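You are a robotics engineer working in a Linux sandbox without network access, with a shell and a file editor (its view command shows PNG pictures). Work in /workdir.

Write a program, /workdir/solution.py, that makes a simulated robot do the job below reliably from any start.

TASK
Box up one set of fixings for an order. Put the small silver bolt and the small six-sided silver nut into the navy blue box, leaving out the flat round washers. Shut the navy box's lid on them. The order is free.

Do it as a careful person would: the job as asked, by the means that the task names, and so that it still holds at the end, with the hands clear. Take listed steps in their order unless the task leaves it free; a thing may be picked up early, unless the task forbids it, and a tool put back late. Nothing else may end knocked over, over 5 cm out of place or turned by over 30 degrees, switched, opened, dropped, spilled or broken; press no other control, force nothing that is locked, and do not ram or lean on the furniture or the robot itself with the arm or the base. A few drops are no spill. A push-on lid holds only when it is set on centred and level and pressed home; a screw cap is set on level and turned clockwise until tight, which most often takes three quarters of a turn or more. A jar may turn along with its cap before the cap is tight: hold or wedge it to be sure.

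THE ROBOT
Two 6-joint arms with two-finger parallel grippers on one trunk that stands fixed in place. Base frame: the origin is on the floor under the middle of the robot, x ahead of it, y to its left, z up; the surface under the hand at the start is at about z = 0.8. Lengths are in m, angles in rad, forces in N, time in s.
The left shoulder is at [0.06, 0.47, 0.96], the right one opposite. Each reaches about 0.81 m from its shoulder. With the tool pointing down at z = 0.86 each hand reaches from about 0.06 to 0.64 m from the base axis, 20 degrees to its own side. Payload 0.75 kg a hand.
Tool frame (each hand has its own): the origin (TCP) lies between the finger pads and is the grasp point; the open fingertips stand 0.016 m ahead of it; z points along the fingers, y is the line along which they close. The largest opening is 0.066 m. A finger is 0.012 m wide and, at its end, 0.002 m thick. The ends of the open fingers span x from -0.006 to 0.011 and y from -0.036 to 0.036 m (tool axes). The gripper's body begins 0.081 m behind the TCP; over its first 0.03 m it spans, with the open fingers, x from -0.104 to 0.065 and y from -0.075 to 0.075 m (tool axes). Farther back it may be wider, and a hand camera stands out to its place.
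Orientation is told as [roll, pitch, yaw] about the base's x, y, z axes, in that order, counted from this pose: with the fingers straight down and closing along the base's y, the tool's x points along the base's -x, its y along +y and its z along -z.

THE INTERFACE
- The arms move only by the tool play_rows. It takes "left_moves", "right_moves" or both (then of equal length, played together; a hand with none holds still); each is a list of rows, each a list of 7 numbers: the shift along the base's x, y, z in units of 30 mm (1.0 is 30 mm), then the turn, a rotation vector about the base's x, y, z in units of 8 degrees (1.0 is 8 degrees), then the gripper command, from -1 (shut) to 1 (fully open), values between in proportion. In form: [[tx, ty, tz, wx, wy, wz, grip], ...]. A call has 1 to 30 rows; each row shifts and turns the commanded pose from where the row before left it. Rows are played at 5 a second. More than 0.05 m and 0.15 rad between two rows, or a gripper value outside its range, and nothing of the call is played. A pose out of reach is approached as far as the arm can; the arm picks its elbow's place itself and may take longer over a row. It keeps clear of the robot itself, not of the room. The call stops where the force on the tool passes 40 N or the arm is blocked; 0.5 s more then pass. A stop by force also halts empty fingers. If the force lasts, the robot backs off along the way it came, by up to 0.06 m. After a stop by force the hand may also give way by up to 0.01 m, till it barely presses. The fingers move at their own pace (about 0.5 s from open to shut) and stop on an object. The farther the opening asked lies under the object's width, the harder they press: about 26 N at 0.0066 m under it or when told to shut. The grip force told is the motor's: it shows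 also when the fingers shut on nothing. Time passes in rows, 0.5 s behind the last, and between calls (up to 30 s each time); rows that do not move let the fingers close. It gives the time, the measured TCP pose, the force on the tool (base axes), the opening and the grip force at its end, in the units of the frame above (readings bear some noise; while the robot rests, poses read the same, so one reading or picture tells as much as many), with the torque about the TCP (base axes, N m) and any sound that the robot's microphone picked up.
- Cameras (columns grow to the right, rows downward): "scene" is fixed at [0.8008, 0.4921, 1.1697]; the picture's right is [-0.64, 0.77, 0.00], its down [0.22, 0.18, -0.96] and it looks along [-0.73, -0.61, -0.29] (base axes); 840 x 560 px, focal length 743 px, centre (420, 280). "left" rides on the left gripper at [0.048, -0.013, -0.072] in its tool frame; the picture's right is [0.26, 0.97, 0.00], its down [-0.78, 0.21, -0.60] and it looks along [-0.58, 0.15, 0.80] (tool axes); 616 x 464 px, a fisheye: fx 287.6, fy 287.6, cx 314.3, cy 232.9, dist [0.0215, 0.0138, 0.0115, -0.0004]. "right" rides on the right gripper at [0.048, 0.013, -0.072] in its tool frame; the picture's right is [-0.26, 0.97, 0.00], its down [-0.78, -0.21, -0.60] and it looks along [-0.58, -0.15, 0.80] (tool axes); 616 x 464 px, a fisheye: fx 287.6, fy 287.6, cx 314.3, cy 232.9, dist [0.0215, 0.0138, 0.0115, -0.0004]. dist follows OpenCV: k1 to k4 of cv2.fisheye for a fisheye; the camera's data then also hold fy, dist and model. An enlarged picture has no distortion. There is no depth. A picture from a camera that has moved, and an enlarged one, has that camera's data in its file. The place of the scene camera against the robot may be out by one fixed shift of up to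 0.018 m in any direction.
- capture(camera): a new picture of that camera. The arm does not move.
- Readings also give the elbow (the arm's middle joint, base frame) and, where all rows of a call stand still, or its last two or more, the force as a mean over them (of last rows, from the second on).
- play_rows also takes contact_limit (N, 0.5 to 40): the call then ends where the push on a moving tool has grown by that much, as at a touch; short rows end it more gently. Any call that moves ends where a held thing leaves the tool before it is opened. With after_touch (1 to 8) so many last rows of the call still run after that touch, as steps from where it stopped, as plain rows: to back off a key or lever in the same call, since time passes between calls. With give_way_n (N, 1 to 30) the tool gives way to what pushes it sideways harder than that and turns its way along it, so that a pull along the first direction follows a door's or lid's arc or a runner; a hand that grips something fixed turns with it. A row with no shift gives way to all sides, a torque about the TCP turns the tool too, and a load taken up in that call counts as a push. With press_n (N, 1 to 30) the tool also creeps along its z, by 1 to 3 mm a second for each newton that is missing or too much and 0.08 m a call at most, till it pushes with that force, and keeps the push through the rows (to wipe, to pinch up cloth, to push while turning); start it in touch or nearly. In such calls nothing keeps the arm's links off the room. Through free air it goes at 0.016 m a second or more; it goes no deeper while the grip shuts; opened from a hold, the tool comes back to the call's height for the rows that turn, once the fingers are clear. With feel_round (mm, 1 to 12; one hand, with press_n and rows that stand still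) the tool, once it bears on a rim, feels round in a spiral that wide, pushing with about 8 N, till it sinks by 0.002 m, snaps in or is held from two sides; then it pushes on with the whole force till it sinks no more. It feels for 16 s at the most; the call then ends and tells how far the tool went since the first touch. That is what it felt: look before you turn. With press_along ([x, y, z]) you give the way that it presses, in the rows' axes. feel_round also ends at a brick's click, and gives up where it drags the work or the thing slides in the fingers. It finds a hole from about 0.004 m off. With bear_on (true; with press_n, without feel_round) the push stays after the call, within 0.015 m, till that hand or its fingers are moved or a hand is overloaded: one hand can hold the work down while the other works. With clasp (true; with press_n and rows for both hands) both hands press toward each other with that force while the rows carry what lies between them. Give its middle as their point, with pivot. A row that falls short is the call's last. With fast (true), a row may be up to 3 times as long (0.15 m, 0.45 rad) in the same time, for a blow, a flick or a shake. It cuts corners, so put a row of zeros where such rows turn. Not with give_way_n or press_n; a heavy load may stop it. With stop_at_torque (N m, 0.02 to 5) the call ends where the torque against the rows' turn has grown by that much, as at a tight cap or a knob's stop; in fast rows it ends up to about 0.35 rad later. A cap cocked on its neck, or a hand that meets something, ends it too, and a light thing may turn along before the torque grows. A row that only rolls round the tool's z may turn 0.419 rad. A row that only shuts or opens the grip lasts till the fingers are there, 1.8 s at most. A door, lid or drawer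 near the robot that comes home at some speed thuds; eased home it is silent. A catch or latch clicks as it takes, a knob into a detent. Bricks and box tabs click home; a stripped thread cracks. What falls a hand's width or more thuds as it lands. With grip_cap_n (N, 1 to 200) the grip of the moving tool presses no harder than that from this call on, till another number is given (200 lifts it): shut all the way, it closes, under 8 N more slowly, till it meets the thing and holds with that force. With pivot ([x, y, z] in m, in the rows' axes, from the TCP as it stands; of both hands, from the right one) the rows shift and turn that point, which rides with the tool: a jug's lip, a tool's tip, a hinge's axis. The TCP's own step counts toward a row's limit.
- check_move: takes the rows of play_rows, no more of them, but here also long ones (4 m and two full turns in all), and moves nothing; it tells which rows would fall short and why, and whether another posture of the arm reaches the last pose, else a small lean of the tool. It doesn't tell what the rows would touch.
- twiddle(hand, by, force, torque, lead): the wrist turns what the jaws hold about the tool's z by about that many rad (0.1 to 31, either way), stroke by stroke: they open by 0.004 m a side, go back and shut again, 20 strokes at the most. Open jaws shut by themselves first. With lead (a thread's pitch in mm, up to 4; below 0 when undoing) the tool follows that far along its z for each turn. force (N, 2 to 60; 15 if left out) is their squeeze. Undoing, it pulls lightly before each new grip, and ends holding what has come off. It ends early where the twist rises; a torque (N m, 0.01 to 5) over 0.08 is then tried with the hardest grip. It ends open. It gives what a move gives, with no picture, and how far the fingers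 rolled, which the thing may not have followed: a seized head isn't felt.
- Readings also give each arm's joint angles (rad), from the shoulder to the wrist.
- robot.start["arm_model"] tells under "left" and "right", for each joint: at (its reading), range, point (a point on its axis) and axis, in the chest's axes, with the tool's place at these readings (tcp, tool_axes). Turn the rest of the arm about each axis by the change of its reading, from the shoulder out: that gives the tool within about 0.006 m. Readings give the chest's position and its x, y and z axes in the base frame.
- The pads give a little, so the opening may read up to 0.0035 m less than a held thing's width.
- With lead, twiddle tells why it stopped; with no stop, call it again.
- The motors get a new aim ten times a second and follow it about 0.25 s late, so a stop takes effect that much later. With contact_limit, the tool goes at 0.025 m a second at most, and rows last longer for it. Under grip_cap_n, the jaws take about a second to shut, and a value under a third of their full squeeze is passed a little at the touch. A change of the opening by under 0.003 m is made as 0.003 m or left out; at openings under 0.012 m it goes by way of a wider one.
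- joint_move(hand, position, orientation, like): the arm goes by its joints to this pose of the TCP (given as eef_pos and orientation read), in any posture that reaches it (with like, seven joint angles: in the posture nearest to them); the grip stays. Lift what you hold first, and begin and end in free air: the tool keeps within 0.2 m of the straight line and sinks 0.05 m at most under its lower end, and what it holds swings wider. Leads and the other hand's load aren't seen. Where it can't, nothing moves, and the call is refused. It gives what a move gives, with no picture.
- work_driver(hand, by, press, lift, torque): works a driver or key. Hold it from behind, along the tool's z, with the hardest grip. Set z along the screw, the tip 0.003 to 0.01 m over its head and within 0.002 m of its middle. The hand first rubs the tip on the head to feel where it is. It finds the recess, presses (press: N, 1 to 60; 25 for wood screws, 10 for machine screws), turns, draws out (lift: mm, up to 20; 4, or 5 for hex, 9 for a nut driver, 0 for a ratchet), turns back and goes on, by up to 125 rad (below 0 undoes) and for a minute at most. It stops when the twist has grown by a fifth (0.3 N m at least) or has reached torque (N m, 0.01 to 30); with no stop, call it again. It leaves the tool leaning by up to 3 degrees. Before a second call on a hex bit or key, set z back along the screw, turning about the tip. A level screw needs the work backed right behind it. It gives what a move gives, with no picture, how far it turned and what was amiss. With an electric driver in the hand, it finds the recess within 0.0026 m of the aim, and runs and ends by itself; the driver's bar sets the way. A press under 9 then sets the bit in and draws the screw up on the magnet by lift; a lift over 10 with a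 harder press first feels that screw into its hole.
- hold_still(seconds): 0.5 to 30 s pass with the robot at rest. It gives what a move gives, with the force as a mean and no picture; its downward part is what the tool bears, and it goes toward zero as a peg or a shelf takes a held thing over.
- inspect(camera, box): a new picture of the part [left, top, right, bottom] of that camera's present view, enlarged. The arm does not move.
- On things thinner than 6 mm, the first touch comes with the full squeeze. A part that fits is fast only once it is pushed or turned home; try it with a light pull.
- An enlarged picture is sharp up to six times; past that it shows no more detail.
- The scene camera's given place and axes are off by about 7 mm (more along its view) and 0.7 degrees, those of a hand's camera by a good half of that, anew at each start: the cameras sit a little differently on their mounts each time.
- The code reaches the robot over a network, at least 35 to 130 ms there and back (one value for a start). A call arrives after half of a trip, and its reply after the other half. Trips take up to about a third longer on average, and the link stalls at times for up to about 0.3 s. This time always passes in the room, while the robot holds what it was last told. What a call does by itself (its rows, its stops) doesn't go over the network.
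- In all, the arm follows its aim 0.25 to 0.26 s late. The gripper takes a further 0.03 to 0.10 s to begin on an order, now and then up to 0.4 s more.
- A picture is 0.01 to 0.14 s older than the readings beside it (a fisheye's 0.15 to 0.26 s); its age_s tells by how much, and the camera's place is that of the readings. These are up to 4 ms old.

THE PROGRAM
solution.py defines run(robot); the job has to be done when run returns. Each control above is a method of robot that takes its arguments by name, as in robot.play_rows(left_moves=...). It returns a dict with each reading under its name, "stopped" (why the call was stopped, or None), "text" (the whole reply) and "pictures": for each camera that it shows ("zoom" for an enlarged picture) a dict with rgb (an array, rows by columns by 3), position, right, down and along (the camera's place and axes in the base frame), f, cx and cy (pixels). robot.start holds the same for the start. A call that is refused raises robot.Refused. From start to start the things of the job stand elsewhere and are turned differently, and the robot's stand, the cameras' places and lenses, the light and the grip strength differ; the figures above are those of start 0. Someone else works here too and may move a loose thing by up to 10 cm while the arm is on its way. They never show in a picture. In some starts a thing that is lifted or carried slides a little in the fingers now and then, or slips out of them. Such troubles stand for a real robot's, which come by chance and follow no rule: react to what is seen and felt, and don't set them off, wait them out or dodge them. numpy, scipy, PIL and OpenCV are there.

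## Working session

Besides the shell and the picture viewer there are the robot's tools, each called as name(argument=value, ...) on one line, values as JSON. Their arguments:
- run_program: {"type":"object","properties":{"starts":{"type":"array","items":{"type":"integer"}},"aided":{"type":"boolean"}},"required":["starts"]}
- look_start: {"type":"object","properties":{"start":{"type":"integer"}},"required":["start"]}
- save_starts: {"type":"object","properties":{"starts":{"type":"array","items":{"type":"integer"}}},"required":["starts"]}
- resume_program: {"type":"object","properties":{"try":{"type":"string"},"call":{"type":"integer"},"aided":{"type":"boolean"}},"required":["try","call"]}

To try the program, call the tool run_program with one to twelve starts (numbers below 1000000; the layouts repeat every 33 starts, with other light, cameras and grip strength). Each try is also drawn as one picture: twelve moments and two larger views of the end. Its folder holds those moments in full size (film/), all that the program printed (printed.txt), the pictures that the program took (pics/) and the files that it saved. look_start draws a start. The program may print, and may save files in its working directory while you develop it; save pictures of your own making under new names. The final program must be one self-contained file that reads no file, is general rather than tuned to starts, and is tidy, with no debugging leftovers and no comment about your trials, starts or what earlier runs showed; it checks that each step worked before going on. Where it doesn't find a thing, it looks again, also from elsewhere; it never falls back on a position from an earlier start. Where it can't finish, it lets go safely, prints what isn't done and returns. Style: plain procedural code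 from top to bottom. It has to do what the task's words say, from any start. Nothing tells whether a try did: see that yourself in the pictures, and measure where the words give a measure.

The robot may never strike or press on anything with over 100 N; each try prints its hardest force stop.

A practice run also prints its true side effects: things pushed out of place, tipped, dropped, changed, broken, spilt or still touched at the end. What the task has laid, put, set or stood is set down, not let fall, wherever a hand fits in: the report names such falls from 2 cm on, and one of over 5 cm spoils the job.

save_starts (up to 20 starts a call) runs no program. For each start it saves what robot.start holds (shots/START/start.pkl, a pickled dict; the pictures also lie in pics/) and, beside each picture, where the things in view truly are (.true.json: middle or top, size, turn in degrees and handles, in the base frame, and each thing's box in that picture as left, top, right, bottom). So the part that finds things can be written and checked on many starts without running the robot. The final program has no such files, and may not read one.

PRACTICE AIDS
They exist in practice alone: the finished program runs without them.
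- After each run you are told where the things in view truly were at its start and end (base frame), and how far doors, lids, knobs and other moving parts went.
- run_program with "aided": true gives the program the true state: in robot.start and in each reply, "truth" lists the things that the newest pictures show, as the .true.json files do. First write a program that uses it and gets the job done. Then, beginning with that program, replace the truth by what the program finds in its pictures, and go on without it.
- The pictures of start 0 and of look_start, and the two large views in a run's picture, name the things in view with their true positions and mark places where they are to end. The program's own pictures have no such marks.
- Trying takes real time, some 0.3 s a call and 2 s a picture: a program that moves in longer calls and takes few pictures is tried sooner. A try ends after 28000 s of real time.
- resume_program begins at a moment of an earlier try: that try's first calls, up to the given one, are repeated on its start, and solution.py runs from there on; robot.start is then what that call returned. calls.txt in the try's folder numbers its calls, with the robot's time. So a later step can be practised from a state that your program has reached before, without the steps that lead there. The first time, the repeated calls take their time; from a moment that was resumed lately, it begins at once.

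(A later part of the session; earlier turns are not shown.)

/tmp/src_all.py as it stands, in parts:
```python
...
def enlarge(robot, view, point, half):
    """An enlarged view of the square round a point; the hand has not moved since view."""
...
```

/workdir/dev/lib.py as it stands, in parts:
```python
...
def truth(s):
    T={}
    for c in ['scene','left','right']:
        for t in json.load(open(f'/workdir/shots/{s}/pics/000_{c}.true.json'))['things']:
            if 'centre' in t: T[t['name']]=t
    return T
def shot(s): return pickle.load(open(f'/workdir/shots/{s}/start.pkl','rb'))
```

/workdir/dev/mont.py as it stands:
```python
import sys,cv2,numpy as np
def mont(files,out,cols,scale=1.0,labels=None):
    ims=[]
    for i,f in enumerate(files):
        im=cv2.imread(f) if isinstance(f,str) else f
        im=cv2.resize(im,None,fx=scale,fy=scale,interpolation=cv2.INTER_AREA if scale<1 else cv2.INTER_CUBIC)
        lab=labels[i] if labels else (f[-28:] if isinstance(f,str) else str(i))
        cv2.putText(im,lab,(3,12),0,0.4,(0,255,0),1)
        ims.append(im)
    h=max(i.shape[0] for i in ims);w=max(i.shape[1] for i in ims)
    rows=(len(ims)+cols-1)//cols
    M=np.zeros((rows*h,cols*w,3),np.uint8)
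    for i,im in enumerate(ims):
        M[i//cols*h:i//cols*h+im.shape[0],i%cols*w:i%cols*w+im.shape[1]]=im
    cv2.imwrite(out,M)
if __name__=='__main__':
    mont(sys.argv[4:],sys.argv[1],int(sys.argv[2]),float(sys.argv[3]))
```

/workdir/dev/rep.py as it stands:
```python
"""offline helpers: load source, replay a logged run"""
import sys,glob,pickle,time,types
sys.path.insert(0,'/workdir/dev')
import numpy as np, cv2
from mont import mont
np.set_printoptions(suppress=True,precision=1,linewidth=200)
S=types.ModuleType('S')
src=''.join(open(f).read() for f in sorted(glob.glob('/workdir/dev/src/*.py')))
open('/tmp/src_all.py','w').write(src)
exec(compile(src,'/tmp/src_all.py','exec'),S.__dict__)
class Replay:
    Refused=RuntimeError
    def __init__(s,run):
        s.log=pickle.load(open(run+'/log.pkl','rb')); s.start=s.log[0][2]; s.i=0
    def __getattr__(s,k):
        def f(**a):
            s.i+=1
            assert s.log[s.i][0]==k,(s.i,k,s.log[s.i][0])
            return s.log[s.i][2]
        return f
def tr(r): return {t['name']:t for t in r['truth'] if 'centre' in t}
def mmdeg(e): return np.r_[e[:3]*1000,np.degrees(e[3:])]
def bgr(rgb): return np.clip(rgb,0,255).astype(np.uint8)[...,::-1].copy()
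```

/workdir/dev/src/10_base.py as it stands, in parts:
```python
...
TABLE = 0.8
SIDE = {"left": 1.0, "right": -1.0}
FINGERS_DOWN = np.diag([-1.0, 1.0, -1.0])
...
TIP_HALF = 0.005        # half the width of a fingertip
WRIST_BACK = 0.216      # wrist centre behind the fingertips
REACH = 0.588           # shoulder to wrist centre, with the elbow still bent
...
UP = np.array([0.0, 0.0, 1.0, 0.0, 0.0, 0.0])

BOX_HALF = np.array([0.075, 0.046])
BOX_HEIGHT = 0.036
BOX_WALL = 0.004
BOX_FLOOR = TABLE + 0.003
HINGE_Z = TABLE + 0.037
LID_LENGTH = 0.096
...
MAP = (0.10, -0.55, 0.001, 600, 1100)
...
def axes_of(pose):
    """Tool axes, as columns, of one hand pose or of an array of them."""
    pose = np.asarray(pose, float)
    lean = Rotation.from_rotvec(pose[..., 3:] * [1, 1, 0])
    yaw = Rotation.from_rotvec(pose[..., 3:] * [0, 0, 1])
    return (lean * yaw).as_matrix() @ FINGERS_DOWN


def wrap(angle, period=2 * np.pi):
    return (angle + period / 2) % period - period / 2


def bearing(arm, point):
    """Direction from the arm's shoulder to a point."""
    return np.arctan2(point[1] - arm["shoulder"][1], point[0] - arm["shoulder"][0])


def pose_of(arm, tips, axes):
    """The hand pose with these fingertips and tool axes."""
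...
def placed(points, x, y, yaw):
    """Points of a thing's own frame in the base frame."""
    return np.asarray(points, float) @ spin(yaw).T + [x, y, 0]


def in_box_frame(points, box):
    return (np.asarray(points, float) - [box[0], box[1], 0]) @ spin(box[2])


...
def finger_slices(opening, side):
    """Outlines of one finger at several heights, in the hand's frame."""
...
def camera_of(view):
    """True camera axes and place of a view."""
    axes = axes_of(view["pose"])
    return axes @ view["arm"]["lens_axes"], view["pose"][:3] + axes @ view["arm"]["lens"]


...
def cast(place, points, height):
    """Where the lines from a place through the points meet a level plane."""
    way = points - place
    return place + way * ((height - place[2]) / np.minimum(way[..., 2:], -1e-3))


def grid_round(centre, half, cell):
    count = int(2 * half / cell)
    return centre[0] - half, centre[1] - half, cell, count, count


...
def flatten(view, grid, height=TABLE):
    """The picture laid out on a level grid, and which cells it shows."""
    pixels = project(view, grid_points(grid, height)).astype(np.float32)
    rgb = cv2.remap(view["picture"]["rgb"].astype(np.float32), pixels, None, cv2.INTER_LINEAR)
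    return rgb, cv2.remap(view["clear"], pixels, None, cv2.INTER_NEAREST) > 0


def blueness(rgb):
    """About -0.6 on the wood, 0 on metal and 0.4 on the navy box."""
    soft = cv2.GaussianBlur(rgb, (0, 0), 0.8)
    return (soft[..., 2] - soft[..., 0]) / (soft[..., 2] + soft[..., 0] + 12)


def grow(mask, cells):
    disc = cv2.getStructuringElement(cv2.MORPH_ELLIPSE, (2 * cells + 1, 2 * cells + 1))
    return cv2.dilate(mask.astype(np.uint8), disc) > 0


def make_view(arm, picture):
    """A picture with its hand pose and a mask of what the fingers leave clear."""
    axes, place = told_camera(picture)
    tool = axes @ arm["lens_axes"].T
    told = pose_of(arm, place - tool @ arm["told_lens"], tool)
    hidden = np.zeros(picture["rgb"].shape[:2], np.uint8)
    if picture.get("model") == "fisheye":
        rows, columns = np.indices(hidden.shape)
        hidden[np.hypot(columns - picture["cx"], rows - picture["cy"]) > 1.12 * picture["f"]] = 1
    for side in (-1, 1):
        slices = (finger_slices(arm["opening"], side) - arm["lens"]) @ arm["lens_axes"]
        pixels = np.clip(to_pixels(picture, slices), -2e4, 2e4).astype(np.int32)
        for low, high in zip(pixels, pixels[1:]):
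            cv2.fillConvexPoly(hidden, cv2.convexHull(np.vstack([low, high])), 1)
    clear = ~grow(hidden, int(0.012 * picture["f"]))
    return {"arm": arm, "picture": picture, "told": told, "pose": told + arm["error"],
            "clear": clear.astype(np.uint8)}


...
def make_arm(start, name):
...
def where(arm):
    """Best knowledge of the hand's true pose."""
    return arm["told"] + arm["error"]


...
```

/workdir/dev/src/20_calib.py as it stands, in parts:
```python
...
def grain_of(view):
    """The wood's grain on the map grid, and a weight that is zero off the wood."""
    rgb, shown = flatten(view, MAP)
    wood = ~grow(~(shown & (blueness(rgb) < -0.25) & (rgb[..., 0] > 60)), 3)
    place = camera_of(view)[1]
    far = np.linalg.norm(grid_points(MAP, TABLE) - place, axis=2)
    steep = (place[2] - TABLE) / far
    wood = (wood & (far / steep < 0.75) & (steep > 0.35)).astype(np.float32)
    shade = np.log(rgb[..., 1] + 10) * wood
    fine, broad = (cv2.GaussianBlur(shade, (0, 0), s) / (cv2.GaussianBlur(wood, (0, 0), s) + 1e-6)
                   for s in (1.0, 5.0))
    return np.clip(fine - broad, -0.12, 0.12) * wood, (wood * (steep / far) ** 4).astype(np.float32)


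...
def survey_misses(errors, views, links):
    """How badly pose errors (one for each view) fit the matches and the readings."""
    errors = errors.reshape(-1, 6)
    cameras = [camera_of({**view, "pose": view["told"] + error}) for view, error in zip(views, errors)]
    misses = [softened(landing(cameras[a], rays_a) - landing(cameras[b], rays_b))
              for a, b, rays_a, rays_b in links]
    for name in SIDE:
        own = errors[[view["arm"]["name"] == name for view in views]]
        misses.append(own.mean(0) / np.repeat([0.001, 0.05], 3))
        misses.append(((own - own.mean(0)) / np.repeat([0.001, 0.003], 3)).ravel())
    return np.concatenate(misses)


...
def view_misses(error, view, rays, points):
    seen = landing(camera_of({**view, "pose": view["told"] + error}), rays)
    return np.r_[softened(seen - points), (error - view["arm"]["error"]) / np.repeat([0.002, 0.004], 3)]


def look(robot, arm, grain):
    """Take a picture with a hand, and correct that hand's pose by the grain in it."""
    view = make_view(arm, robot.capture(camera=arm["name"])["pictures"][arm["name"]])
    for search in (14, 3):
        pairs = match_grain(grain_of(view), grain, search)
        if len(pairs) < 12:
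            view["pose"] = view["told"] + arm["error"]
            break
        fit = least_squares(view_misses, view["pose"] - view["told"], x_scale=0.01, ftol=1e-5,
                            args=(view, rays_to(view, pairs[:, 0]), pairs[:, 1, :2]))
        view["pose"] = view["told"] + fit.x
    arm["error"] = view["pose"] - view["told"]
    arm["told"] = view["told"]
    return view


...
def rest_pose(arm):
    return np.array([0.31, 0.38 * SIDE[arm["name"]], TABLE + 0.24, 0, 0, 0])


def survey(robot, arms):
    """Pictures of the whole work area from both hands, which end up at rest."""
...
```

View /tmp/a.png

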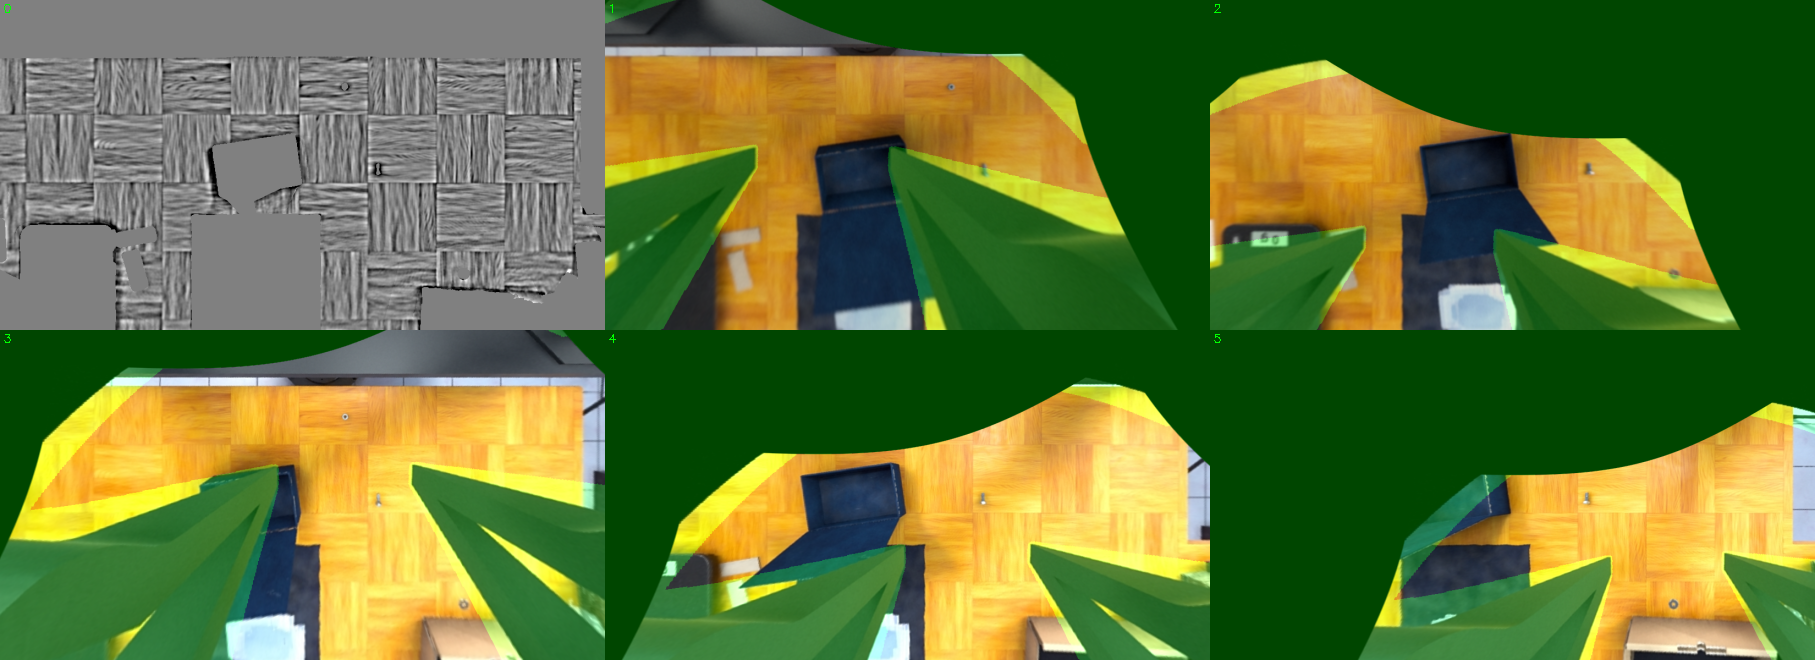

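```bash
cd /workdir; python3 - <<'E'
import re
p='dev/src/20_calib.py'; s=open(p).read()
s=s.replace("np.repeat([0.001, 0.003], 3)","np.repeat([0.002, 0.01], 3)").replace("np.repeat([0.002, 0.004], 3)","np.repeat([0.003, 0.015], 3)").replace("for search in (14, 3)","for search in (22, 3)").replace("[0.31, 0.38 * SIDE","[0.29, 0.41 * SIDE")
s=s.replace("wood = ~grow(~(shown & (blueness(rgb) < -0.25) & (rgb[..., 0] > 60)), 3)","wood = ~grow(~(shown & is_wood(rgb)), 3)")
open(p,'w').write(s)
p='dev/src/10_base.py'; s=open(p).read()
s=s.replace("> 1.12 * picture","> 1.16 * picture")
s=s.replace('''def grow(mask''','''def is_wood(rgb):
    red = np.ascontiguousarray(rgb[..., 0])
    return (blueness(rgb) < -0.2) & (red > 45) & (red > 0.55 * cv2.dilate(red, np.ones((5, 5))))


def grow(mask''')
open(p,'w').write(s)
E
cat > dev/src/30_find.py <<'E'
# ---------------------------------------------------------------- shapes

def block(xs, ys, zs):
    return np.array(list(itertools.product(xs, ys, zs)), float)


def prism(radius, sides, low, high):
    angles = np.arange(sides) * 2 * np.pi / sides
    return np.array([[radius * np.cos(a), radius * np.sin(a), z] for a in angles for z in (low, high)])


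def lid_point(box, along, radius, angle):
    """A point that far along the hinge and from it, at that lid angle."""
    own = [along, BOX_HALF[1] - radius * np.cos(angle), HINGE_Z + radius * np.sin(angle)]
    return placed(own, *box[:3])


def box_solids(box):
    body = block(BOX_HALF[0] * np.array([-1, 1]), BOX_HALF[1] * np.array([-1, 1]), (TABLE, HINGE_Z))
    lid = [lid_point(box, along, radius, box[3])
           for along in (-BOX_HALF[0], BOX_HALF[0]) for radius in (0, LID_LENGTH)]
    return [placed(body, *box[:3]), np.array(lid)]


def part_shapes():
    """For each kind of part, the convex solids of one lying on a level top."""
    lying = Rotation.from_euler("zy", [90, 97], degrees=True).as_matrix().T
    bolt = [prism(0.0057, 6, -0.0140, -0.0100), prism(0.0029, 12, -0.0100, 0.0060)]
    return {"bolt": [solid @ lying + [0, 0, 0.0036] for solid in bolt],
            "nut": [prism(0.0057, 6, 0.0003, 0.0048)],
            "washer": [prism(0.009, 24, 0, 0.0015)]}


def outline_sum(solids, place, grid, height, values):
    """Sum of a grid's values, and count of its cells, behind the solids as seen from a place."""
    cells = [(cast(place, solid, height)[:, :2] - grid[:2]) / grid[2] for solid in solids]
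    low = np.clip(np.vstack(cells).min(0), 0, np.subtract(grid[3:], 1)).astype(int)
    high = np.clip(np.vstack(cells).max(0) + 2, low + 1, grid[3:]).astype(int)
    mask = np.zeros(high - low, np.uint8)
    for corners in cells:
        corners = np.clip((corners - low)[:, ::-1] * 16, -1e6, 1e6).round().astype(np.int32)
        cv2.fillConvexPoly(mask, cv2.convexHull(corners), 1, shift=4)
    return float((values[low[0]:high[0], low[1]:high[1]] * mask).sum()), int(mask.sum())


def climb(score, start, steps, rounds):
    """Pattern search for the highest score; the steps are halved each round."""
    best, at = score(start), np.array(start, float)
    moves = np.vstack([steps, -np.asarray(steps)])
    for _ in range(rounds):
        improved = True
        while improved:
            improved = False
            for change in moves:
                value = score(at + change)
                if value > best:
                    best, at, improved = value, at + change, True
        moves = moves / 2
    return best, at


# ---------------------------------------------------------------- finding the box

def box_evidence(view, grain):
    """For each map cell: positive where the box may hide it, negative where it can't."""
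    rgb, shown = flatten(view, MAP)
    navy = (blueness(rgb) > 0.3) & (rgb[..., 1] > 1.45 * rgb[..., 0]) & (rgb[..., 0] < 70)
    evidence = np.where(navy | grow(grain[1] > 0, 3), 1.0, -0.1)
    evidence[is_wood(rgb)] = -1
    return (evidence * shown).astype(np.float32), navy & shown


def fit_box(views, grain, guess=None):
    """The box whose outline fits the views best, and how well, from 0 to 1.

    With a guess, only boxes close to it are tried.
    """
    evidence, navy = zip(*(box_evidence(view, grain) for view in views))
    places = [camera_of(view)[1] for view in views]

    def total(box, values):
        solids = box_solids(box)
        return sum(outline_sum(solids, place, MAP, TABLE, v)[0] for place, v in zip(places, values))

    def score(box):
        if not 0 <= box[3] <= 2.7:
            return -np.inf
        drift = 0 if guess is None else np.abs(box - guess) @ [12000, 12000, 600, 600]
        return total(box, evidence) - drift

    steps = np.diag([0.008, 0.008, 0.12, 0.16])
    if guess is not None:
        starts = [guess]
    else:
        votes = cv2.blur(np.sum(navy, 0).astype(np.float32), (81, 81))
        centre = np.array(np.unravel_index(votes.argmax(), votes.shape)) * MAP[2] + MAP[:2]
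        rough = [climb(score, [*centre, yaw, lid], 2 * steps, 2)
                 for yaw in np.radians(np.arange(0, 360, 45)) for lid in (0.4, 1.9)]
        starts = [box for _, box in sorted(rough, key=lambda fit: -fit[0])[:3]]
    box = max((climb(score, start, steps, 5) for start in starts), key=lambda fit: fit[0])[1]
    return box, total(box, evidence) / (total(box, np.abs(evidence)) + 300)


# ---------------------------------------------------------------- finding the parts

def metal_blobs(view, grid, height):
    """Masks on the grid of the small silvery things that a view shows, with their middles."""
    rgb, shown = flatten(view, grid, height)
    cell = grid[2]
    small = cv2.resize(rgb, None, fx=cell / 0.002, fy=cell / 0.002, interpolation=cv2.INTER_AREA)
    ground = cv2.resize(cv2.medianBlur(small.astype(np.uint8), 17), shown.shape[::-1]).astype(np.float32)
    soft = cv2.GaussianBlur(rgb, (0, 0), max(0.6, 0.0003 / cell))
    blue, ground_blue = blueness(rgb), blueness(ground)
    on_wood = (blue > 0.55 * ground_blue) & (soft[..., 0] > 0.2 * ground[..., 0])
    on_dark = (blue > -0.2) & (soft[..., 0] > 1.4 * ground[..., 0] + 10)
    metal = (np.where(ground_blue < -0.2, on_wood, on_dark) & shown).astype(np.uint8)
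    metal = ~grow(~grow(metal, int(0.0007 / cell)), int(0.0007 / cell))
    _, labels, stats, _ = cv2.connectedComponentsWithStats((~metal).astype(np.uint8), connectivity=4)
    metal |= (stats[:, 4] * cell ** 2 < 60e-6)[labels]
    metal = grow(~grow(~metal, round(0.0016 / cell)), round(0.0016 / cell))
    count, labels, stats, middles = cv2.connectedComponentsWithStats(metal.astype(np.uint8))
    return [(labels == k, middles[k, ::-1] * cell + grid[:2]) for k in range(1, count)
            if 35e-6 < stats[k, 4] * cell ** 2 < 400e-6 and max(stats[k, 2:4]) * cell < 0.03]


def fit_part(view, grid, blob, middle, floor):
    """The kind and pose of the part whose outline fits a blob best."""
    place, values, fits = camera_of(view)[1], blob.astype(np.float32), []
    size = values.sum()
    for kind, shape in part_shapes().items():
        def overlap(at):
            solids = [placed(solid, *at) + [0, 0, floor] for solid in shape]
            shared, drawn = outline_sum(solids, place, grid, floor + 0.003, values)
            return shared / (drawn + size - shared)

        centre = np.mean([solid.mean(0) for solid in shape], 0)
        period = {"bolt": 360, "nut": 60, "washer": 15}[kind]
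        starts = [[*(middle - placed(centre, 0, 0, yaw)[:2]), yaw]
                  for yaw in np.radians(np.arange(0, period, 15))]
        for start in sorted(starts, key=overlap)[-4:]:
            fit, at = climb(overlap, start, np.diag([0.0008, 0.0008, 0.12]), 4)
            fits.append({"kind": kind, "at": np.array([at[0], at[1], floor]), "yaw": at[2], "fit": fit})
    return max(fits, key=lambda part: part["fit"])


E
cat > dev/t_box.py <<'E'
from rep import *
for run in sys.argv[1:]:
    R=Replay(run); T=tr(R.start)
    arms,views,grain=pickle.load(open(run+'/survey.pkl','rb'))
    t=time.time(); box,q=S.fit_box(views,grain)
    print(run,round(time.time()-t,1),(box[:2]-T['navy box']['centre'][:2])*1000,round(np.degrees(S.wrap(box[2]-np.radians(T['navy box']['yaw']))),1),round(np.degrees(box[3]),1),round(q,3))
    print('   single',[(np.round(np.r_[(b-box)[:2]*1000,np.degrees(b-box)[2:]]).astype(int).tolist(),round(q,2)) for b,q in (S.fit_box([v],grain,box+[0.004,0.004,0.03,0]) for v in views)])
    print('  ',T['bolt']['centre'],T['nut']['centre'])
    print('  ',[[(int(m[0]*1000),int(m[1]*1000),int(b.sum())) for b,m in S.metal_blobs(v,S.MAP,0.803)] for v in views])
E
python3 dev/t_box.py runs/007_start{3,7,15,5}
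```

```text
runs/007_start3 3.0 [3.  1.5] 0.5 108.9 0.918
   single [([0, 1, 0, 1], 0.95), ([2, 1, -2, -2], 0.97), ([-1, 0, 0, 1], 0.91), ([3, 3, 1, 0], 0.81), ([1, 4, 0, 0], 0.89), ([1, 2, 0, 0], 0.92), ([4, -3, 0, 0], 0.82), ([-2, -2, 2, 0], 0.92), ([3, -4, 0, 0], 0.89), ([4, -8, 2, 0], 0.96)]
   [0.4, 0.09, 0.804] [0.296, 0.049, 0.802]
   [[(297, 50, 107), (347, -112, 86), (404, 92, 170), (400, 34, 37), (450, -130, 38), (464, -88, 51), (489, -240, 106), (519, -318, 305), (627, -178, 66), (632, -45, 103), (697, -303, 38)], [(172, -124, 46), (175, -112, 39), (178, -101, 37), (298, 50, 106), (347, -112, 90), (473, -84, 88), (478, -68, 75), (489, -240, 103), (519, -318, 300), (529, -371, 285), (627, -175, 144), (663, -44, 108), (697, -302, 36)], [(403, 92, 159), (490, -241, 108), (612, -331, 78), (612, -68, 83), (626, -177, 85), (632, -44, 85)], [(369, -107, 38), (425, -137, 96), (489, -242, 117), (506, -399, 63), (520, -318, 278), (528, -374, 301)], [(163, -507, 236), (520, -319, 288), (532, -447, 384), (528, -376, 286), (523, -469, 110), (535, -531, 101), (541, -475, 111), (614, -343, 277)], [(298, 49, 111), (351, -137, 63), (370, -72, 45), (390, -16, 57), (394, 18, 128), (404, 90, 175), (465, 520, 83), (522, -377, 139), (590, 246, 218), (687, 192, 41), (694, 182, 87)], [(298, 50, 120), (368, -91, 48), (392, 19, 76), (406, 91, 129), (590, 246, 153)], [(298, 540, 120), (392, 18, 102), (403, 90, 147), (450, -125, 95), (459, -101, 101), (466, -81, 57), (471, -68, 46), (472, 461, 47), (475, -54, 57), (482, -36, 99), (537, -375, 140), (542, 466, 332), (555, -344, 105), (559, -366, 102), (567, -403, 170), (591, 246, 200), (675, 186, 150), (672, 197, 43)], [(393, 19, 90), (403, 89, 169), (474, 465, 71), (473, -79, 54), (480, -34, 88), (483, -52, 71), (520, 511, 326), (591, 247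, 236), (676, 422, 282), (682, 274, 50), (681, 401, 42), (683, 300, 45)], [(195, 443, 181), (298, 49, 132), (381, 466, 119), (390, -46, 129), (393, 18, 84), (404, 89, 227), (400, -17, 41), (422, -15, 151), (451, -25, 200), (463, 468, 67), (477, -35, 54), (520, 505, 175), (544, 457, 159), (571, 457, 43), (585, 460, 43), (598, 434, 221), (618, 422, 39), (638, 416, 91)]]
runs/007_start7 3.3 [0. 1.] -0.3 108.9 0.951
   single [([2, -1, 0, 1], 0.96), ([3, 3, 1, 0], 0.96), ([0, 1, 0, 0], 0.69), ([4, 4, 2, 0], 0.0), ([-1, 1, 0, 0], 0.91), ([-1, 0, 0, 1], 0.96), ([4, 0, 0, 1], 0.89), ([0, -2, 2, 0], 0.78), ([4, 4, 2, 0], 0.0), ([4, 4, 2, 0], 0.0)]
   [0.4, 0.09, 0.804] [0.305, 0.044, 0.802]
   [[(404, 91, 201), (488, -242, 113), (519, -318, 278), (527, -376, 266), (554, -346, 84), (558, -367, 98), (612, -332, 110), (612, -67, 99), (616, -351, 126), (628, -178, 71), (633, -43, 106), (686, -173, 39), (697, -304, 60)], [(196, -453, 37), (488, -242, 108), (519, -318, 279), (527, -376, 267), (554, -345, 83), (558, -367, 104), (612, -333, 119), (612, -68, 96), (616, -351, 116), (629, -178, 70), (633, -44, 93), (697, -304, 70)], [(354, -69, 47), (403, 91, 213), (489, -242, 108), (489, -21, 98), (506, -404, 39), (520, -318, 272), (520, -509, 162), (519, -482, 84), (526, -546, 45), (580, -338, 83), (612, -332, 111), (616, -351, 130), (611, -71, 47), (626, -177, 71), (697, -304, 49)], [(489, -243, 105), (489, -22, 101), (520, -318, 262), (520, -506, 200), (518, -477, 103), (518, -457, 114), (528, -376, 232), (527, -541, 61), (554, -346, 91), (558, -367, 99), (632, -178, 48), (685, -172, 66), (697, -304, 42)], [(166, -547, 42), (519, -319, 261), (528, -378, 214), (536, -532, 99), (553, -347, 93), (557, -366, 76), (697, -306, 55)], [(262, 491, 99), (306, 43, 117), (403, 90, 174), (463, 464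, 180), (488, -18, 49), (625, 176, 163), (634, -44, 87), (688, 193, 157), (687, 207, 97)], [(188, 530, 137), (307, 43, 134), (325, -18, 73), (404, 90, 185), (489, -21, 108), (589, 244, 185), (612, -67, 94), (633, -44, 90)], [(402, 90, 157), (471, 461, 89), (489, -240, 117), (489, -20, 109), (516, -318, 217), (591, 244, 201), (625, 174, 181), (672, 196, 72)], [(402, 88, 178), (473, 464, 99), (490, -19, 109), (591, 246, 261), (681, 418, 171), (680, 273, 60), (681, 299, 69)], [(201, 463, 47), (307, 43, 132), (383, 464, 135), (404, 87, 203), (462, 466, 95), (519, 502, 173), (543, 456, 201), (578, 456, 93), (596, 432, 180), (639, 415, 70)]]
runs/007_start15 3.2 [6.  2.5] -0.0 107.7 0.904
   single [([-2, -1, 0, 1], 0.85), ([1, 0, 0, -1], 0.92), ([1, -2, 1, 0], 0.9), ([1, -1, 0, 0], 0.95), ([-2, 0, 0, 1], 0.84), ([-2, -3, 1, 2], 0.93), ([-2, -3, 1, 0], 0.93), ([4, -7, 7, 0], 0.36), ([4, 4, 2, 0], 0.0), ([4, 4, 2, 0], 0.0)]
   [0.4, 0.04, 0.804] [0.445, -0.025, 0.802]
   [[(406, 44, 202), (448, -22, 96), (521, -369, 301), (532, -496, 386), (523, -519, 57), (529, -426, 310), (540, -522, 51), (559, -406, 240), (615, -393, 285)], [(194, -54, 130), (268, -314, 64), (288, -166, 58), (373, -307, 145), (375, -284, 54), (383, -225, 56), (386, -209, 52), (388, -189, 132), (521, -369, 306), (529, -422, 391), (612, -382, 115), (612, -120, 36), (617, -400, 128), (630, -228, 78)], [(297, -308, 67), (405, 42, 188), (448, -23, 101), (491, -290, 117), (491, -72, 106), (509, -453, 82), (520, -371, 370), (521, -530, 48), (530, -384, 77), (565, -393, 88), (627, -227, 60)], [(447, -22, 101), (491, -291, 121), (492, -72, 113), (509, -451, 107), (521, -368, 299), (525, -422, 241), (538, -534, 73), (557, -399, 164), (626, -226, 39), (688, -222, 49)], [(165, -529, 213), (267, -308, 66), (405, 43, 196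), (491, -294, 51), (513, -447, 82), (521, -369, 307), (529, -423, 359), (525, -523, 53), (543, -526, 50), (615, -392, 277)], [(169, 88, 53), (214, 444, 126), (240, 411, 72), (304, -185, 37), (374, -310, 113), (385, -223, 96), (406, 41, 132), (448, -24, 118), (491, -70, 98), (591, 195, 168), (614, -117, 95), (636, -93, 98)], [(187, 519, 134), (257, 413, 49), (273, 412, 51), (309, -190, 60), (381, -279, 37), (405, 40, 151), (448, -24, 120), (591, 196, 143), (635, -94, 74)], [(304, 514, 83), (368, -180, 77), (404, 40, 131), (447, -24, 104), (472, 414, 91), (473, 495, 72), (491, -288, 106), (491, -69, 116), (593, 196, 217), (683, 248, 65), (684, 275, 61)], [(297, 414, 37), (404, 39, 182), (447, -24, 119), (474, 417, 80), (491, -68, 99), (520, 460, 287), (593, 197, 242), (600, 387, 255), (672, 253, 98), (682, 211, 69), (684, 355, 116), (683, 239, 81)], [(405, 38, 207), (448, -25, 116), (465, 419, 108), (465, 510, 135), (519, 453, 130), (544, 406, 112), (600, 383, 228), (624, 371, 58), (638, 366, 112), (646, 520, 86)]]
runs/007_start5 2.8 [ 6.5 -3.5] 0.5 108.9 0.925
   single [([3, 1, 1, -5], 0.93), ([2, 3, -1, -3], 0.97), ([-1, 0, 0, 1], 0.92), ([-1, 2, 0, 0], 0.92), ([5, 3, 2, 2], 0.88), ([2, 2, -2, 0], 0.5), ([4, -3, 3, 0], 0.95), ([-1, 3, -1, 0], 0.9), ([4, -5, 4, 2], 0.84), ([4, -2, 3, 0], 0.95)]
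   [0.4, 0.14, 0.804] [0.251, 0.08, 0.802]
   [[(351, -8, 51), (370, -159, 94), (407, 138, 191), (474, -129, 157), (493, -194, 120), (523, -273, 316), (532, -325, 313), (616, -296, 277), (642, -129, 154)], [(257, 77, 117), (358, -9, 48), (363, -45, 93), (369, -158, 71), (399, 137, 47), (480, -136, 160), (493, -194, 122), (523, -273, 316), (531, -327, 369), (561, -310, 221), (616, -296, 240), (649, 0, 178), (667, -127, 138)], [(407, 138, 172), (493, -195, 117), (502, -544, 119), (516, -512, 123), (533, -499, 127), (592, 290, 90), (597, -290, 85), (616, -294, 299), (614, -26, 44), (629, -131, 72)], [(381, -143, 70), (451, -147, 42), (494, -196, 122), (502, -544, 115), (512, -506, 125), (510, -351, 40), (523, -273, 294), (531, -326, 386), (532, -491, 90), (617, -297, 277)], [(168, -519, 218), (501, -546, 96), (515, -499, 120), (531, -328, 356), (536, -450, 386), (536, -398, 361), (527, -422, 54), (539, -482, 123), (544, -424, 36), (560, -310, 239), (566, -544, 123), (617, -297, 272)], [(257, 76, 99), (348, -21, 105), (409, 136, 130), (493, 25, 94), (593, 292, 201), (616, -21, 84), (637, 1, 72)], [(238, 506, 52), (257, 76, 104), (350, -19, 107), (408, 137, 132), (493, 25, 102), (593, 290, 175), (616, -21, 95), (638, 1, 90)], [(346, -21, 97), (407, 136, 135), (477, 510, 108), (494, 25, 114), (512, -361, 39), (523, -272, 291), (532, -328, 376), (617, -19, 50), (623, 222, 56), (635, 0, 71), (676, 251, 62)], [(406, 135, 129), (429, -7, 67), (478, 510, 84), (493, 26, 101), (595, 292, 249), (680, 418, 49), (683, 328, 68), (685, 357, 65), (685, 451, 84)], [(256, 75, 116), (373, -51, 143), (395, -48, 85), (408, 134, 170), (409, -46, 54), (432, -43, 137), (541, 533, 56), (594, 293, 216), (602, 481, 207), (623, 467, 58), (641, 462, 98)]]
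```

```bash
cd /workdir; python3 - <<'E'
p='dev/src/30_find.py'; s=open(p).read()
s=s.replace("(soft[..., 0] > 0.2 * ground[..., 0])","(soft[..., 0] > 0.27 * ground[..., 0])")
a=s.index("    return [(labels == k, middles"); b=s.index("def fit_part")
s=s[:a]+'''    wood, blobs = is_wood(rgb), []
    for k in range(1, count):
        if 35e-6 < stats[k, 4] * cell ** 2 < 330e-6 and max(stats[k, 2:4]) * cell < 0.028:
            blob = labels == k
            ring = grow(blob, round(0.005 / cell)) & ~grow(blob, round(0.002 / cell)) & shown
            lies_on_wood = np.median(ground_blue[blob]) < -0.2
            if ring.any() and np.mean(wood[ring] == lies_on_wood) > 0.7:
                blobs.append((blob, middles[k, ::-1] * cell + grid[:2]))
    return blobs


'''+s[b:]
s+='''def floor_at(point, box):
    """Height of what a part at this place lies on."""
    inside = np.all(np.abs(in_box_frame([point[0], point[1], 0], box)[:2]) < BOX_HALF)
    return BOX_FLOOR if inside else TABLE


def spots_in(view, box):
    """Places where a view shows something small and silvery that is not the box itself."""
    place, spots = camera_of(view)[1], []
    for _, middle in metal_blobs(view, MAP, TABLE + 0.004):
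        spot = np.r_[middle, TABLE + 0.004]
        if box_distance(np.linspace(spot, place, 200), box).min() > 0.001:
            spots.append(spot)
    return spots


def identify(robot, view, spot, box):
    """The part at a spot, from an enlarged picture, or None."""
    floor = floor_at(spot, box)
    close = enlarge(robot, view, np.array([spot[0], spot[1], floor + 0.003]), 0.022)
    grid = grid_round(spot, 0.026, 0.0002)
    blobs = metal_blobs(close, grid, floor + 0.003)
    if not blobs:
        return None
    blob, middle = min(blobs, key=lambda found: np.linalg.norm(found[1] - spot[:2]))
    part = fit_part(close, grid, blob, middle, floor)
    return part if part["fit"] > 0.62 else None


'''
open(p,'w').write(s)
E
cat > dev/src/40_plan.py <<'E'
# ---------------------------------------------------------------- planning

def corner_distance(*gaps):
    """Signed distance to a solid, from the signed gaps to its faces."""
    gaps = np.array(gaps)
    return np.linalg.norm(np.maximum(gaps, 0), axis=0) + np.minimum(gaps.max(0), 0)


def box_distance(points, box):
    """Distance of points to the box's walls and lid."""
    x, y, z = np.moveaxis(in_box_frame(points, box), -1, 0)
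    outside = corner_distance(abs(x) - BOX_HALF[0], abs(y) - BOX_HALF[1])
    walls = corner_distance(abs(outside + BOX_WALL / 2) - BOX_WALL / 2, z - TABLE - BOX_HEIGHT)
    out, up = BOX_HALF[1] - y, z - HINGE_Z
    radius, off = out * np.cos(box[3]) + up * np.sin(box[3]), up * np.cos(box[3]) - out * np.sin(box[3])
    lid = corner_distance(abs(x) - BOX_HALF[0], abs(radius - LID_LENGTH / 2) - LID_LENGTH / 2, abs(off) - 0.002)
    return np.minimum(walls, lid)


def hand_points(arm, opening):
    """Points on the fingers, rail, motor and cameras, and on the camera's line to the fingertips."""
    span = np.linspace
    return np.vstack([
        *(finger_slices(opening, side).reshape(-1, 3) for side in (-1, 1)),
        block(span(-0.021, 0.021, 4), span(-0.077, 0.077, 12), (-0.088, -0.112)),
        block(span(-0.032, 0.032, 4), span(-0.04, 0.04, 5), (-0.11, -0.135, -0.16, -0.19)),
        block(span(-0.106, -0.055, 4), span(-0.026, 0.026, 4), (-0.122, -0.15)),
        block(*[(-0.011, 0.011)] * 3) + arm["told_lens"] + [0.007, 0, -0.01],
        span(arm["lens"] * 0.2, arm["lens"], 8)])


def clearance(arm, poses, opening, box, others, load=()):
    """For each pose, the room between the hand with its load and everything round it."""
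    own = np.vstack([hand_points(arm, opening), *load])
    points = poses[:, None, :3] + own @ axes_of(poses).transpose(0, 2, 1)
    plinth = points - arm["shoulder"] - [0.128, 0, -0.125]
    room = np.minimum(box_distance(points, box), corner_distance(plinth[..., 0], plinth[..., 2]))
    room = np.minimum(room, np.where(own[:, 2] < -0.05, points[..., 2] - TABLE, 1))
    for other in others:
        room = np.minimum(room, np.linalg.norm(points - other, axis=2) - 0.011)
    return (room + 0.07 * np.minimum(own[:, 2], 0)).min(1)


def stretch(arm, poses):
    """Distance from the shoulder to the wrist."""
    return np.linalg.norm(poses[..., :3] - WRIST_BACK * axes_of(poses)[..., 2] - arm["shoulder"], axis=-1)


def in_reach(arm, pose):
    """The pose, leant away from the shoulder as far as the arm needs to get there."""
    pose, ahead = np.array(pose, float), bearing(arm, pose)
    tried = pose + np.outer(np.arange(0, 1.1, 0.02), [0, 0, 0, np.sin(ahead), -np.cos(ahead), 0])
    return tried[np.argmin(np.maximum(stretch(arm, tried), REACH))]


def raised(arm, plan, height):
    """The pose at a height on the way up from a planned pose."""
    return in_reach(arm, plan["pose"] + height * plan["way"])


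def cheapest(arm, plans, box, others, load=()):
    """The plan with the lowest cost, counting in the lack of room on its way, or None."""
    best = None
    for plan in sorted(plans, key=lambda plan: plan["cost"]):
        if best and plan["cost"] >= best["cost"]:
            break
        way = np.array([raised(arm, plan, height) for height in (0, 0.015, 0.035, 0.06, 0.09, 0.12)])
        room = clearance(arm, way, plan["opening"], box, others, load).min()
        plan["cost"] += 4 * (max(0, 0.012 - room) / 0.012) ** 2
        if room > -0.002 and (not best or plan["cost"] < best["cost"]):
            best = plan
    return best


def posture_cost(arm, poses):
    """Dislike of a stretched arm and of a wrist that is wound far round; infinite if out of reach."""
    far = stretch(arm, poses)
    wound = abs(poses[:, 5] - bearing(arm, poses.T))
    cost = 15 * np.maximum(far - 0.56, 0) + 0.08 * wound ** 2
    return np.where((far > REACH) | (wound > 2.5), np.inf, cost)


def tip_corners(opening):
    return block((-TIP_HALF, TIP_HALF), (-opening / 2 - 0.002, opening / 2 + 0.002), (0,))


def plan_grasp(arm, part, box, others):
    """How to take a bolt across its shank or a nut across its flats, or None."""
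    period = 180 if part["kind"] == "bolt" else 60
    options = np.radians(list(itertools.product(
        range(0, 360, period), (-24, -12, 0, 12, 24), range(-40, 41, 8), (-10, -5, 0, 5, 10))))
    facing, skew, pitch, roll = options.T
    turns = Rotation.from_euler("xyz", np.c_[roll, pitch, part["yaw"] + facing + skew])
    poses = []
    for axes, tilt in zip(turns.as_matrix() @ FINGERS_DOWN, pitch):
        pinch = axes[:, 0] * [1, 1, 0] * np.clip(-tilt / 0.6, -1, 1) * 0.003
        lowest = (tip_corners(PART_WIDTH) @ axes[2]).min()
        poses.append(pose_of(arm, part["at"] - pinch - [0, 0, lowest], axes))
    costs = posture_cost(arm, np.array(poses)) + 9 * skew ** 2 + 5 * pitch ** 2 + 70 * roll ** 2
    plans = []
    for pose, cost in zip(poses, costs):
        if np.isfinite(cost):
            fingers = axes_of(pose)[:, 2]
            ways = ((UP, 0), (np.r_[fingers / fingers[2], 0, 0, 0], 0.3))
            for (opening, tight), (way, slant) in itertools.product(((0.026, 0), (0.018, 1)), ways):
                plans.append({"pose": pose, "way": way, "opening": opening, "cost": cost + tight + slant})
    return cheapest(arm, plans, box, others)


def load_of(part, pose):
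    """The corners of a part in the frame of the hand that takes it at this pose."""
    corners = placed(np.vstack(part_shapes()[part["kind"]]), 0, 0, part["yaw"]) + part["at"]
    return (corners - pose[:3]) @ axes_of(pose)


def plan_drop(arm, load, box, others):
    """How to set the load down on the floor of the box, or None."""
    leans = [(0, 0)] + [(tilt * np.cos(way), tilt * np.sin(way))
                        for tilt in np.radians([8, 16, 24, 32, 40]) for way in np.radians(range(0, 360, 20))]
    turns = np.array([[0, 0, 0, *lean, bearing(arm, box) + yaw]
                      for lean in leans for yaw in np.radians(range(-135, 136, 15))])
    held = np.vstack([load, tip_corners(RELEASE)])
    turns[:, 2] = BOX_FLOOR + 0.002 - (axes_of(turns)[:, 2] @ held.T).min(1)
    plans = []
    for x, y in itertools.product((-0.04, -0.02, 0, 0.02, 0.04), (-0.016, -0.008, 0, 0.01)):
        poses = turns + np.r_[placed([x, y, 0], *box[:3]), 0, 0, 0]
        if all(np.linalg.norm(poses[0, :2] - other[:2]) > 0.028 for other in others):
            costs = posture_cost(arm, poses) + 3 * (poses[:, 3:5] ** 2).sum(1) + 10 * abs(abs(x) - 0.025)
            plans += [{"pose": pose, "way": UP, "opening": RELEASE, "cost": cost}
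                      for pose, cost in zip(poses, costs) if np.isfinite(cost)]
    return cheapest(arm, plans, box, others, [load])


def plan_transfer(arms, part, box, others):
    """The arm and grasp for a part: one that also gets it into the box, if there is any."""
    choices = []
    for arm in arms:
        grasp = plan_grasp(arm, part, box, others)
        if grasp:
            drop = plan_drop(arm, load_of(part, grasp["pose"]), box, others)
            choices.append((grasp["cost"] + (drop["cost"] if drop else 20), arm, grasp))
    return min(choices, key=lambda choice: choice[0])[1:] if choices else (None, None)


E
python3 - <<'E'
p='/workdir/dev/src/10_base.py'; s=open(p).read()
s=s.replace("\nBOX_HALF =","""
PART_WIDTH = 0.010
RELEASE = 0.019         # opening that lets go of a part

BOX_HALF =""")
open(p,'w').write(s)
E
cat > dev/t_plan.py <<'E'
from rep import *
from lib import truth,shot
for s in range(20):
    T=truth(s); st=shot(s); arms=[S.make_arm(st,n) for n in S.SIDE]
    box=np.array([*T['navy box']['centre'][:2],np.radians(T['navy box']['yaw']),np.radians(110)])
    parts={'bolt':dict(kind='bolt',at=np.r_[T['bolt']['centre'][:2],0.8],yaw=np.pi),'nut':dict(kind='nut',at=np.r_[T['nut']['centre'][:2],0.8],yaw=np.radians(T['nut']['yaw']))}
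    others=[parts['nut']['at']]; out=''
    for k,p in parts.items():
        t=time.time(); arm,g=S.plan_transfer(arms,p,box,others)
        if not arm: out+=f' {k} NONE'; continue
        L=S.load_of(p,g['pose']); d=S.plan_drop(arm,L,box,others)
        f=lambda g,l=(): 'c%.1f lean%2.0f yaw%4.0f room%3.0f'%(g['cost'],np.degrees(np.hypot(*g['pose'][3:5])),np.degrees(g['pose'][5]),1000*S.clearance(arm,g['pose'][None],g['opening'],box,others,l)[0]) if g else 'NO DROP'
        out+=f" | {k} {arm['name'][0]} {f(g)} > {f(d,[L])} {time.time()-t:.0f}s"
        others=[d['pose'][:3]] if d else []
    print(s,out)
E
python3 dev/t_plan.py; python3 -c "
import sys; sys.path.insert(0,'/workdir/dev')
from rep import *
for s in S.part_shapes()['bolt']: print(s.min(0)*1000,s.max(0)*1000)"
```

```text
0  | bolt l c0.0 lean 0 yaw  -0 room 39 > c1.9 lean16 yaw  -0 room  5 30s | nut l c0.2 lean 8 yaw  18 room 12 > c4.9 lean32 yaw -15 room  1 17s
1  | bolt l c0.1 lean 0 yaw  -0 room 11 > c6.1 lean16 yaw  -2 room -2 27s | nut r c1.8 lean32 yaw  72 room 13 > c0.3 lean 8 yaw -38 room 11 16s
2  | bolt l c0.1 lean 0 yaw  -0 room 49 > c1.8 lean24 yaw-122 room  7 8s | nut r c0.0 lean 0 yaw  79 room 21 > c0.2 lean 8 yaw  62 room 11 4s
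3  | bolt l c0.1 lean 0 yaw  -0 room 31 > c0.6 lean16 yaw -42 room 10 6s | nut r c0.1 lean 8 yaw  83 room 45 > c0.4 lean16 yaw -10 room 13 10s
4  | bolt l c0.0 lean 0 yaw   0 room 49 > c1.4 lean24 yaw  44 room 12 7s | nut r c0.0 lean 0 yaw  82 room 16 > c0.5 lean 8 yaw  32 room  9 18s
5  | bolt l c0.0 lean 0 yaw  -0 room 49 > c0.7 lean16 yaw   1 room 10 4s | nut r c0.1 lean 8 yaw  92 room 29 > c0.3 lean16 yaw  19 room 12 7s
6  | bolt l c1.5 lean24 yaw   1 room 18 > c0.2 lean 8 yaw-108 room 11 3s | nut l c0.5 lean 0 yaw  50 room 21 > c0.3 lean 8 yaw-108 room 10 6s
7  | bolt l c0.1 lean 0 yaw  -0 room 49 > c2.0 lean16 yaw  -8 room  5 39s | nut r c3.8 lean32 yaw -37 room  8 > c0.4 lean16 yaw 118 room 12 22s
8  | bolt l c0.0 lean 0 yaw  -0 room 46 > c0.3 lean 8 yaw  15 room 11 5s | nut r c0.4 lean 8 yaw  24 room 14 > c0.2 lean 8 yaw  13 room 11 5s
9  | bolt r c0.8 lean16 yaw  -0 room 42 > c0.1 lean 8 yaw  40 room 13 1s | nut r c0.1 lean 0 yaw  41 room 49 > c0.1 lean 8 yaw  40 room 11 2s
10  | bolt l c0.1 lean 0 yaw  -0 room 49 > c0.3 lean16 yaw -95 room 12 1s | nut l c0.0 lean 0 yaw -84 room 48 > c0.7 lean24 yaw-110 room 11 4s
11  | bolt l c0.1 lean 0 yaw  -0 room 19 > c0.3 lean16 yaw -35 room 13 8s | nut l c0.0 lean 0 yaw -58 room 11 > c0.3 lean16 yaw -35 room 13 4s
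12  | bolt l c0.0 lean 0 yaw  -0 room 46 > c3.3 lean32 yaw  -1 room  4 25s | nut r c2.4 lean16 yaw  72 room 12 > c0.6 lean 8 yaw -25 room  9 18s
13  | bolt l c0.1 lean 0 yaw  -0 room 28 > c0.9 lean16 yaw   2 room  9 18s | nut l c0.0 lean 0 yaw -68 room 39 > c1.5 lean24 yaw   2 room  8 8s
14  | bolt r c0.8 lean16 yaw  -0 room 42 > c0.2 lean 8 yaw 112 room 13 6s | nut r c0.0 lean 0 yaw  79 room 25 > c0.3 lean 8 yaw 142 room 11 10s
15  | bolt r c0.8 lean16 yaw  -0 room 42 > c0.3 lean16 yaw  11 room 12 13s | nut r c0.1 lean 8 yaw  35 room 46 > c0.3 lean16 yaw  11 room 11 9s
16  | bolt l c0.0 lean 0 yaw  -0 room 49 > c0.7 lean16 yaw-141 room 10 7s | nut l c0.1 lean 8 yaw -40 room 22 > c1.4 lean24 yaw-171 room  9 9s
17  | bolt r c4.9 lean40 yaw  26 room 16 > c0.1 lean 8 yaw  66 room 12 13s | nut r c1.0 lean24 yaw  -1 room 18 > c0.3 lean16 yaw  96 room 13 10s
18  | bolt l c0.0 lean 0 yaw  -0 room 49 > c1.1 lean16 yaw-182 room 10 7s | nut r c0.5 lean 8 yaw -10 room  9 > c0.3 lean16 yaw  19 room 13 7s
19  | bolt l c0.0 lean 0 yaw  -0 room 49 > c2.2 lean24 yaw-123 room  6 9s | nut r c0.3 lean 8 yaw  91 room 10 > c0.2 lean 8 yaw  61 room 11 3s
[-14.5  -5.7  -0.1] [-9.3  5.7 10.2]
[-10.3  -2.9  -0. ] [6.3 2.9 7.7]
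```

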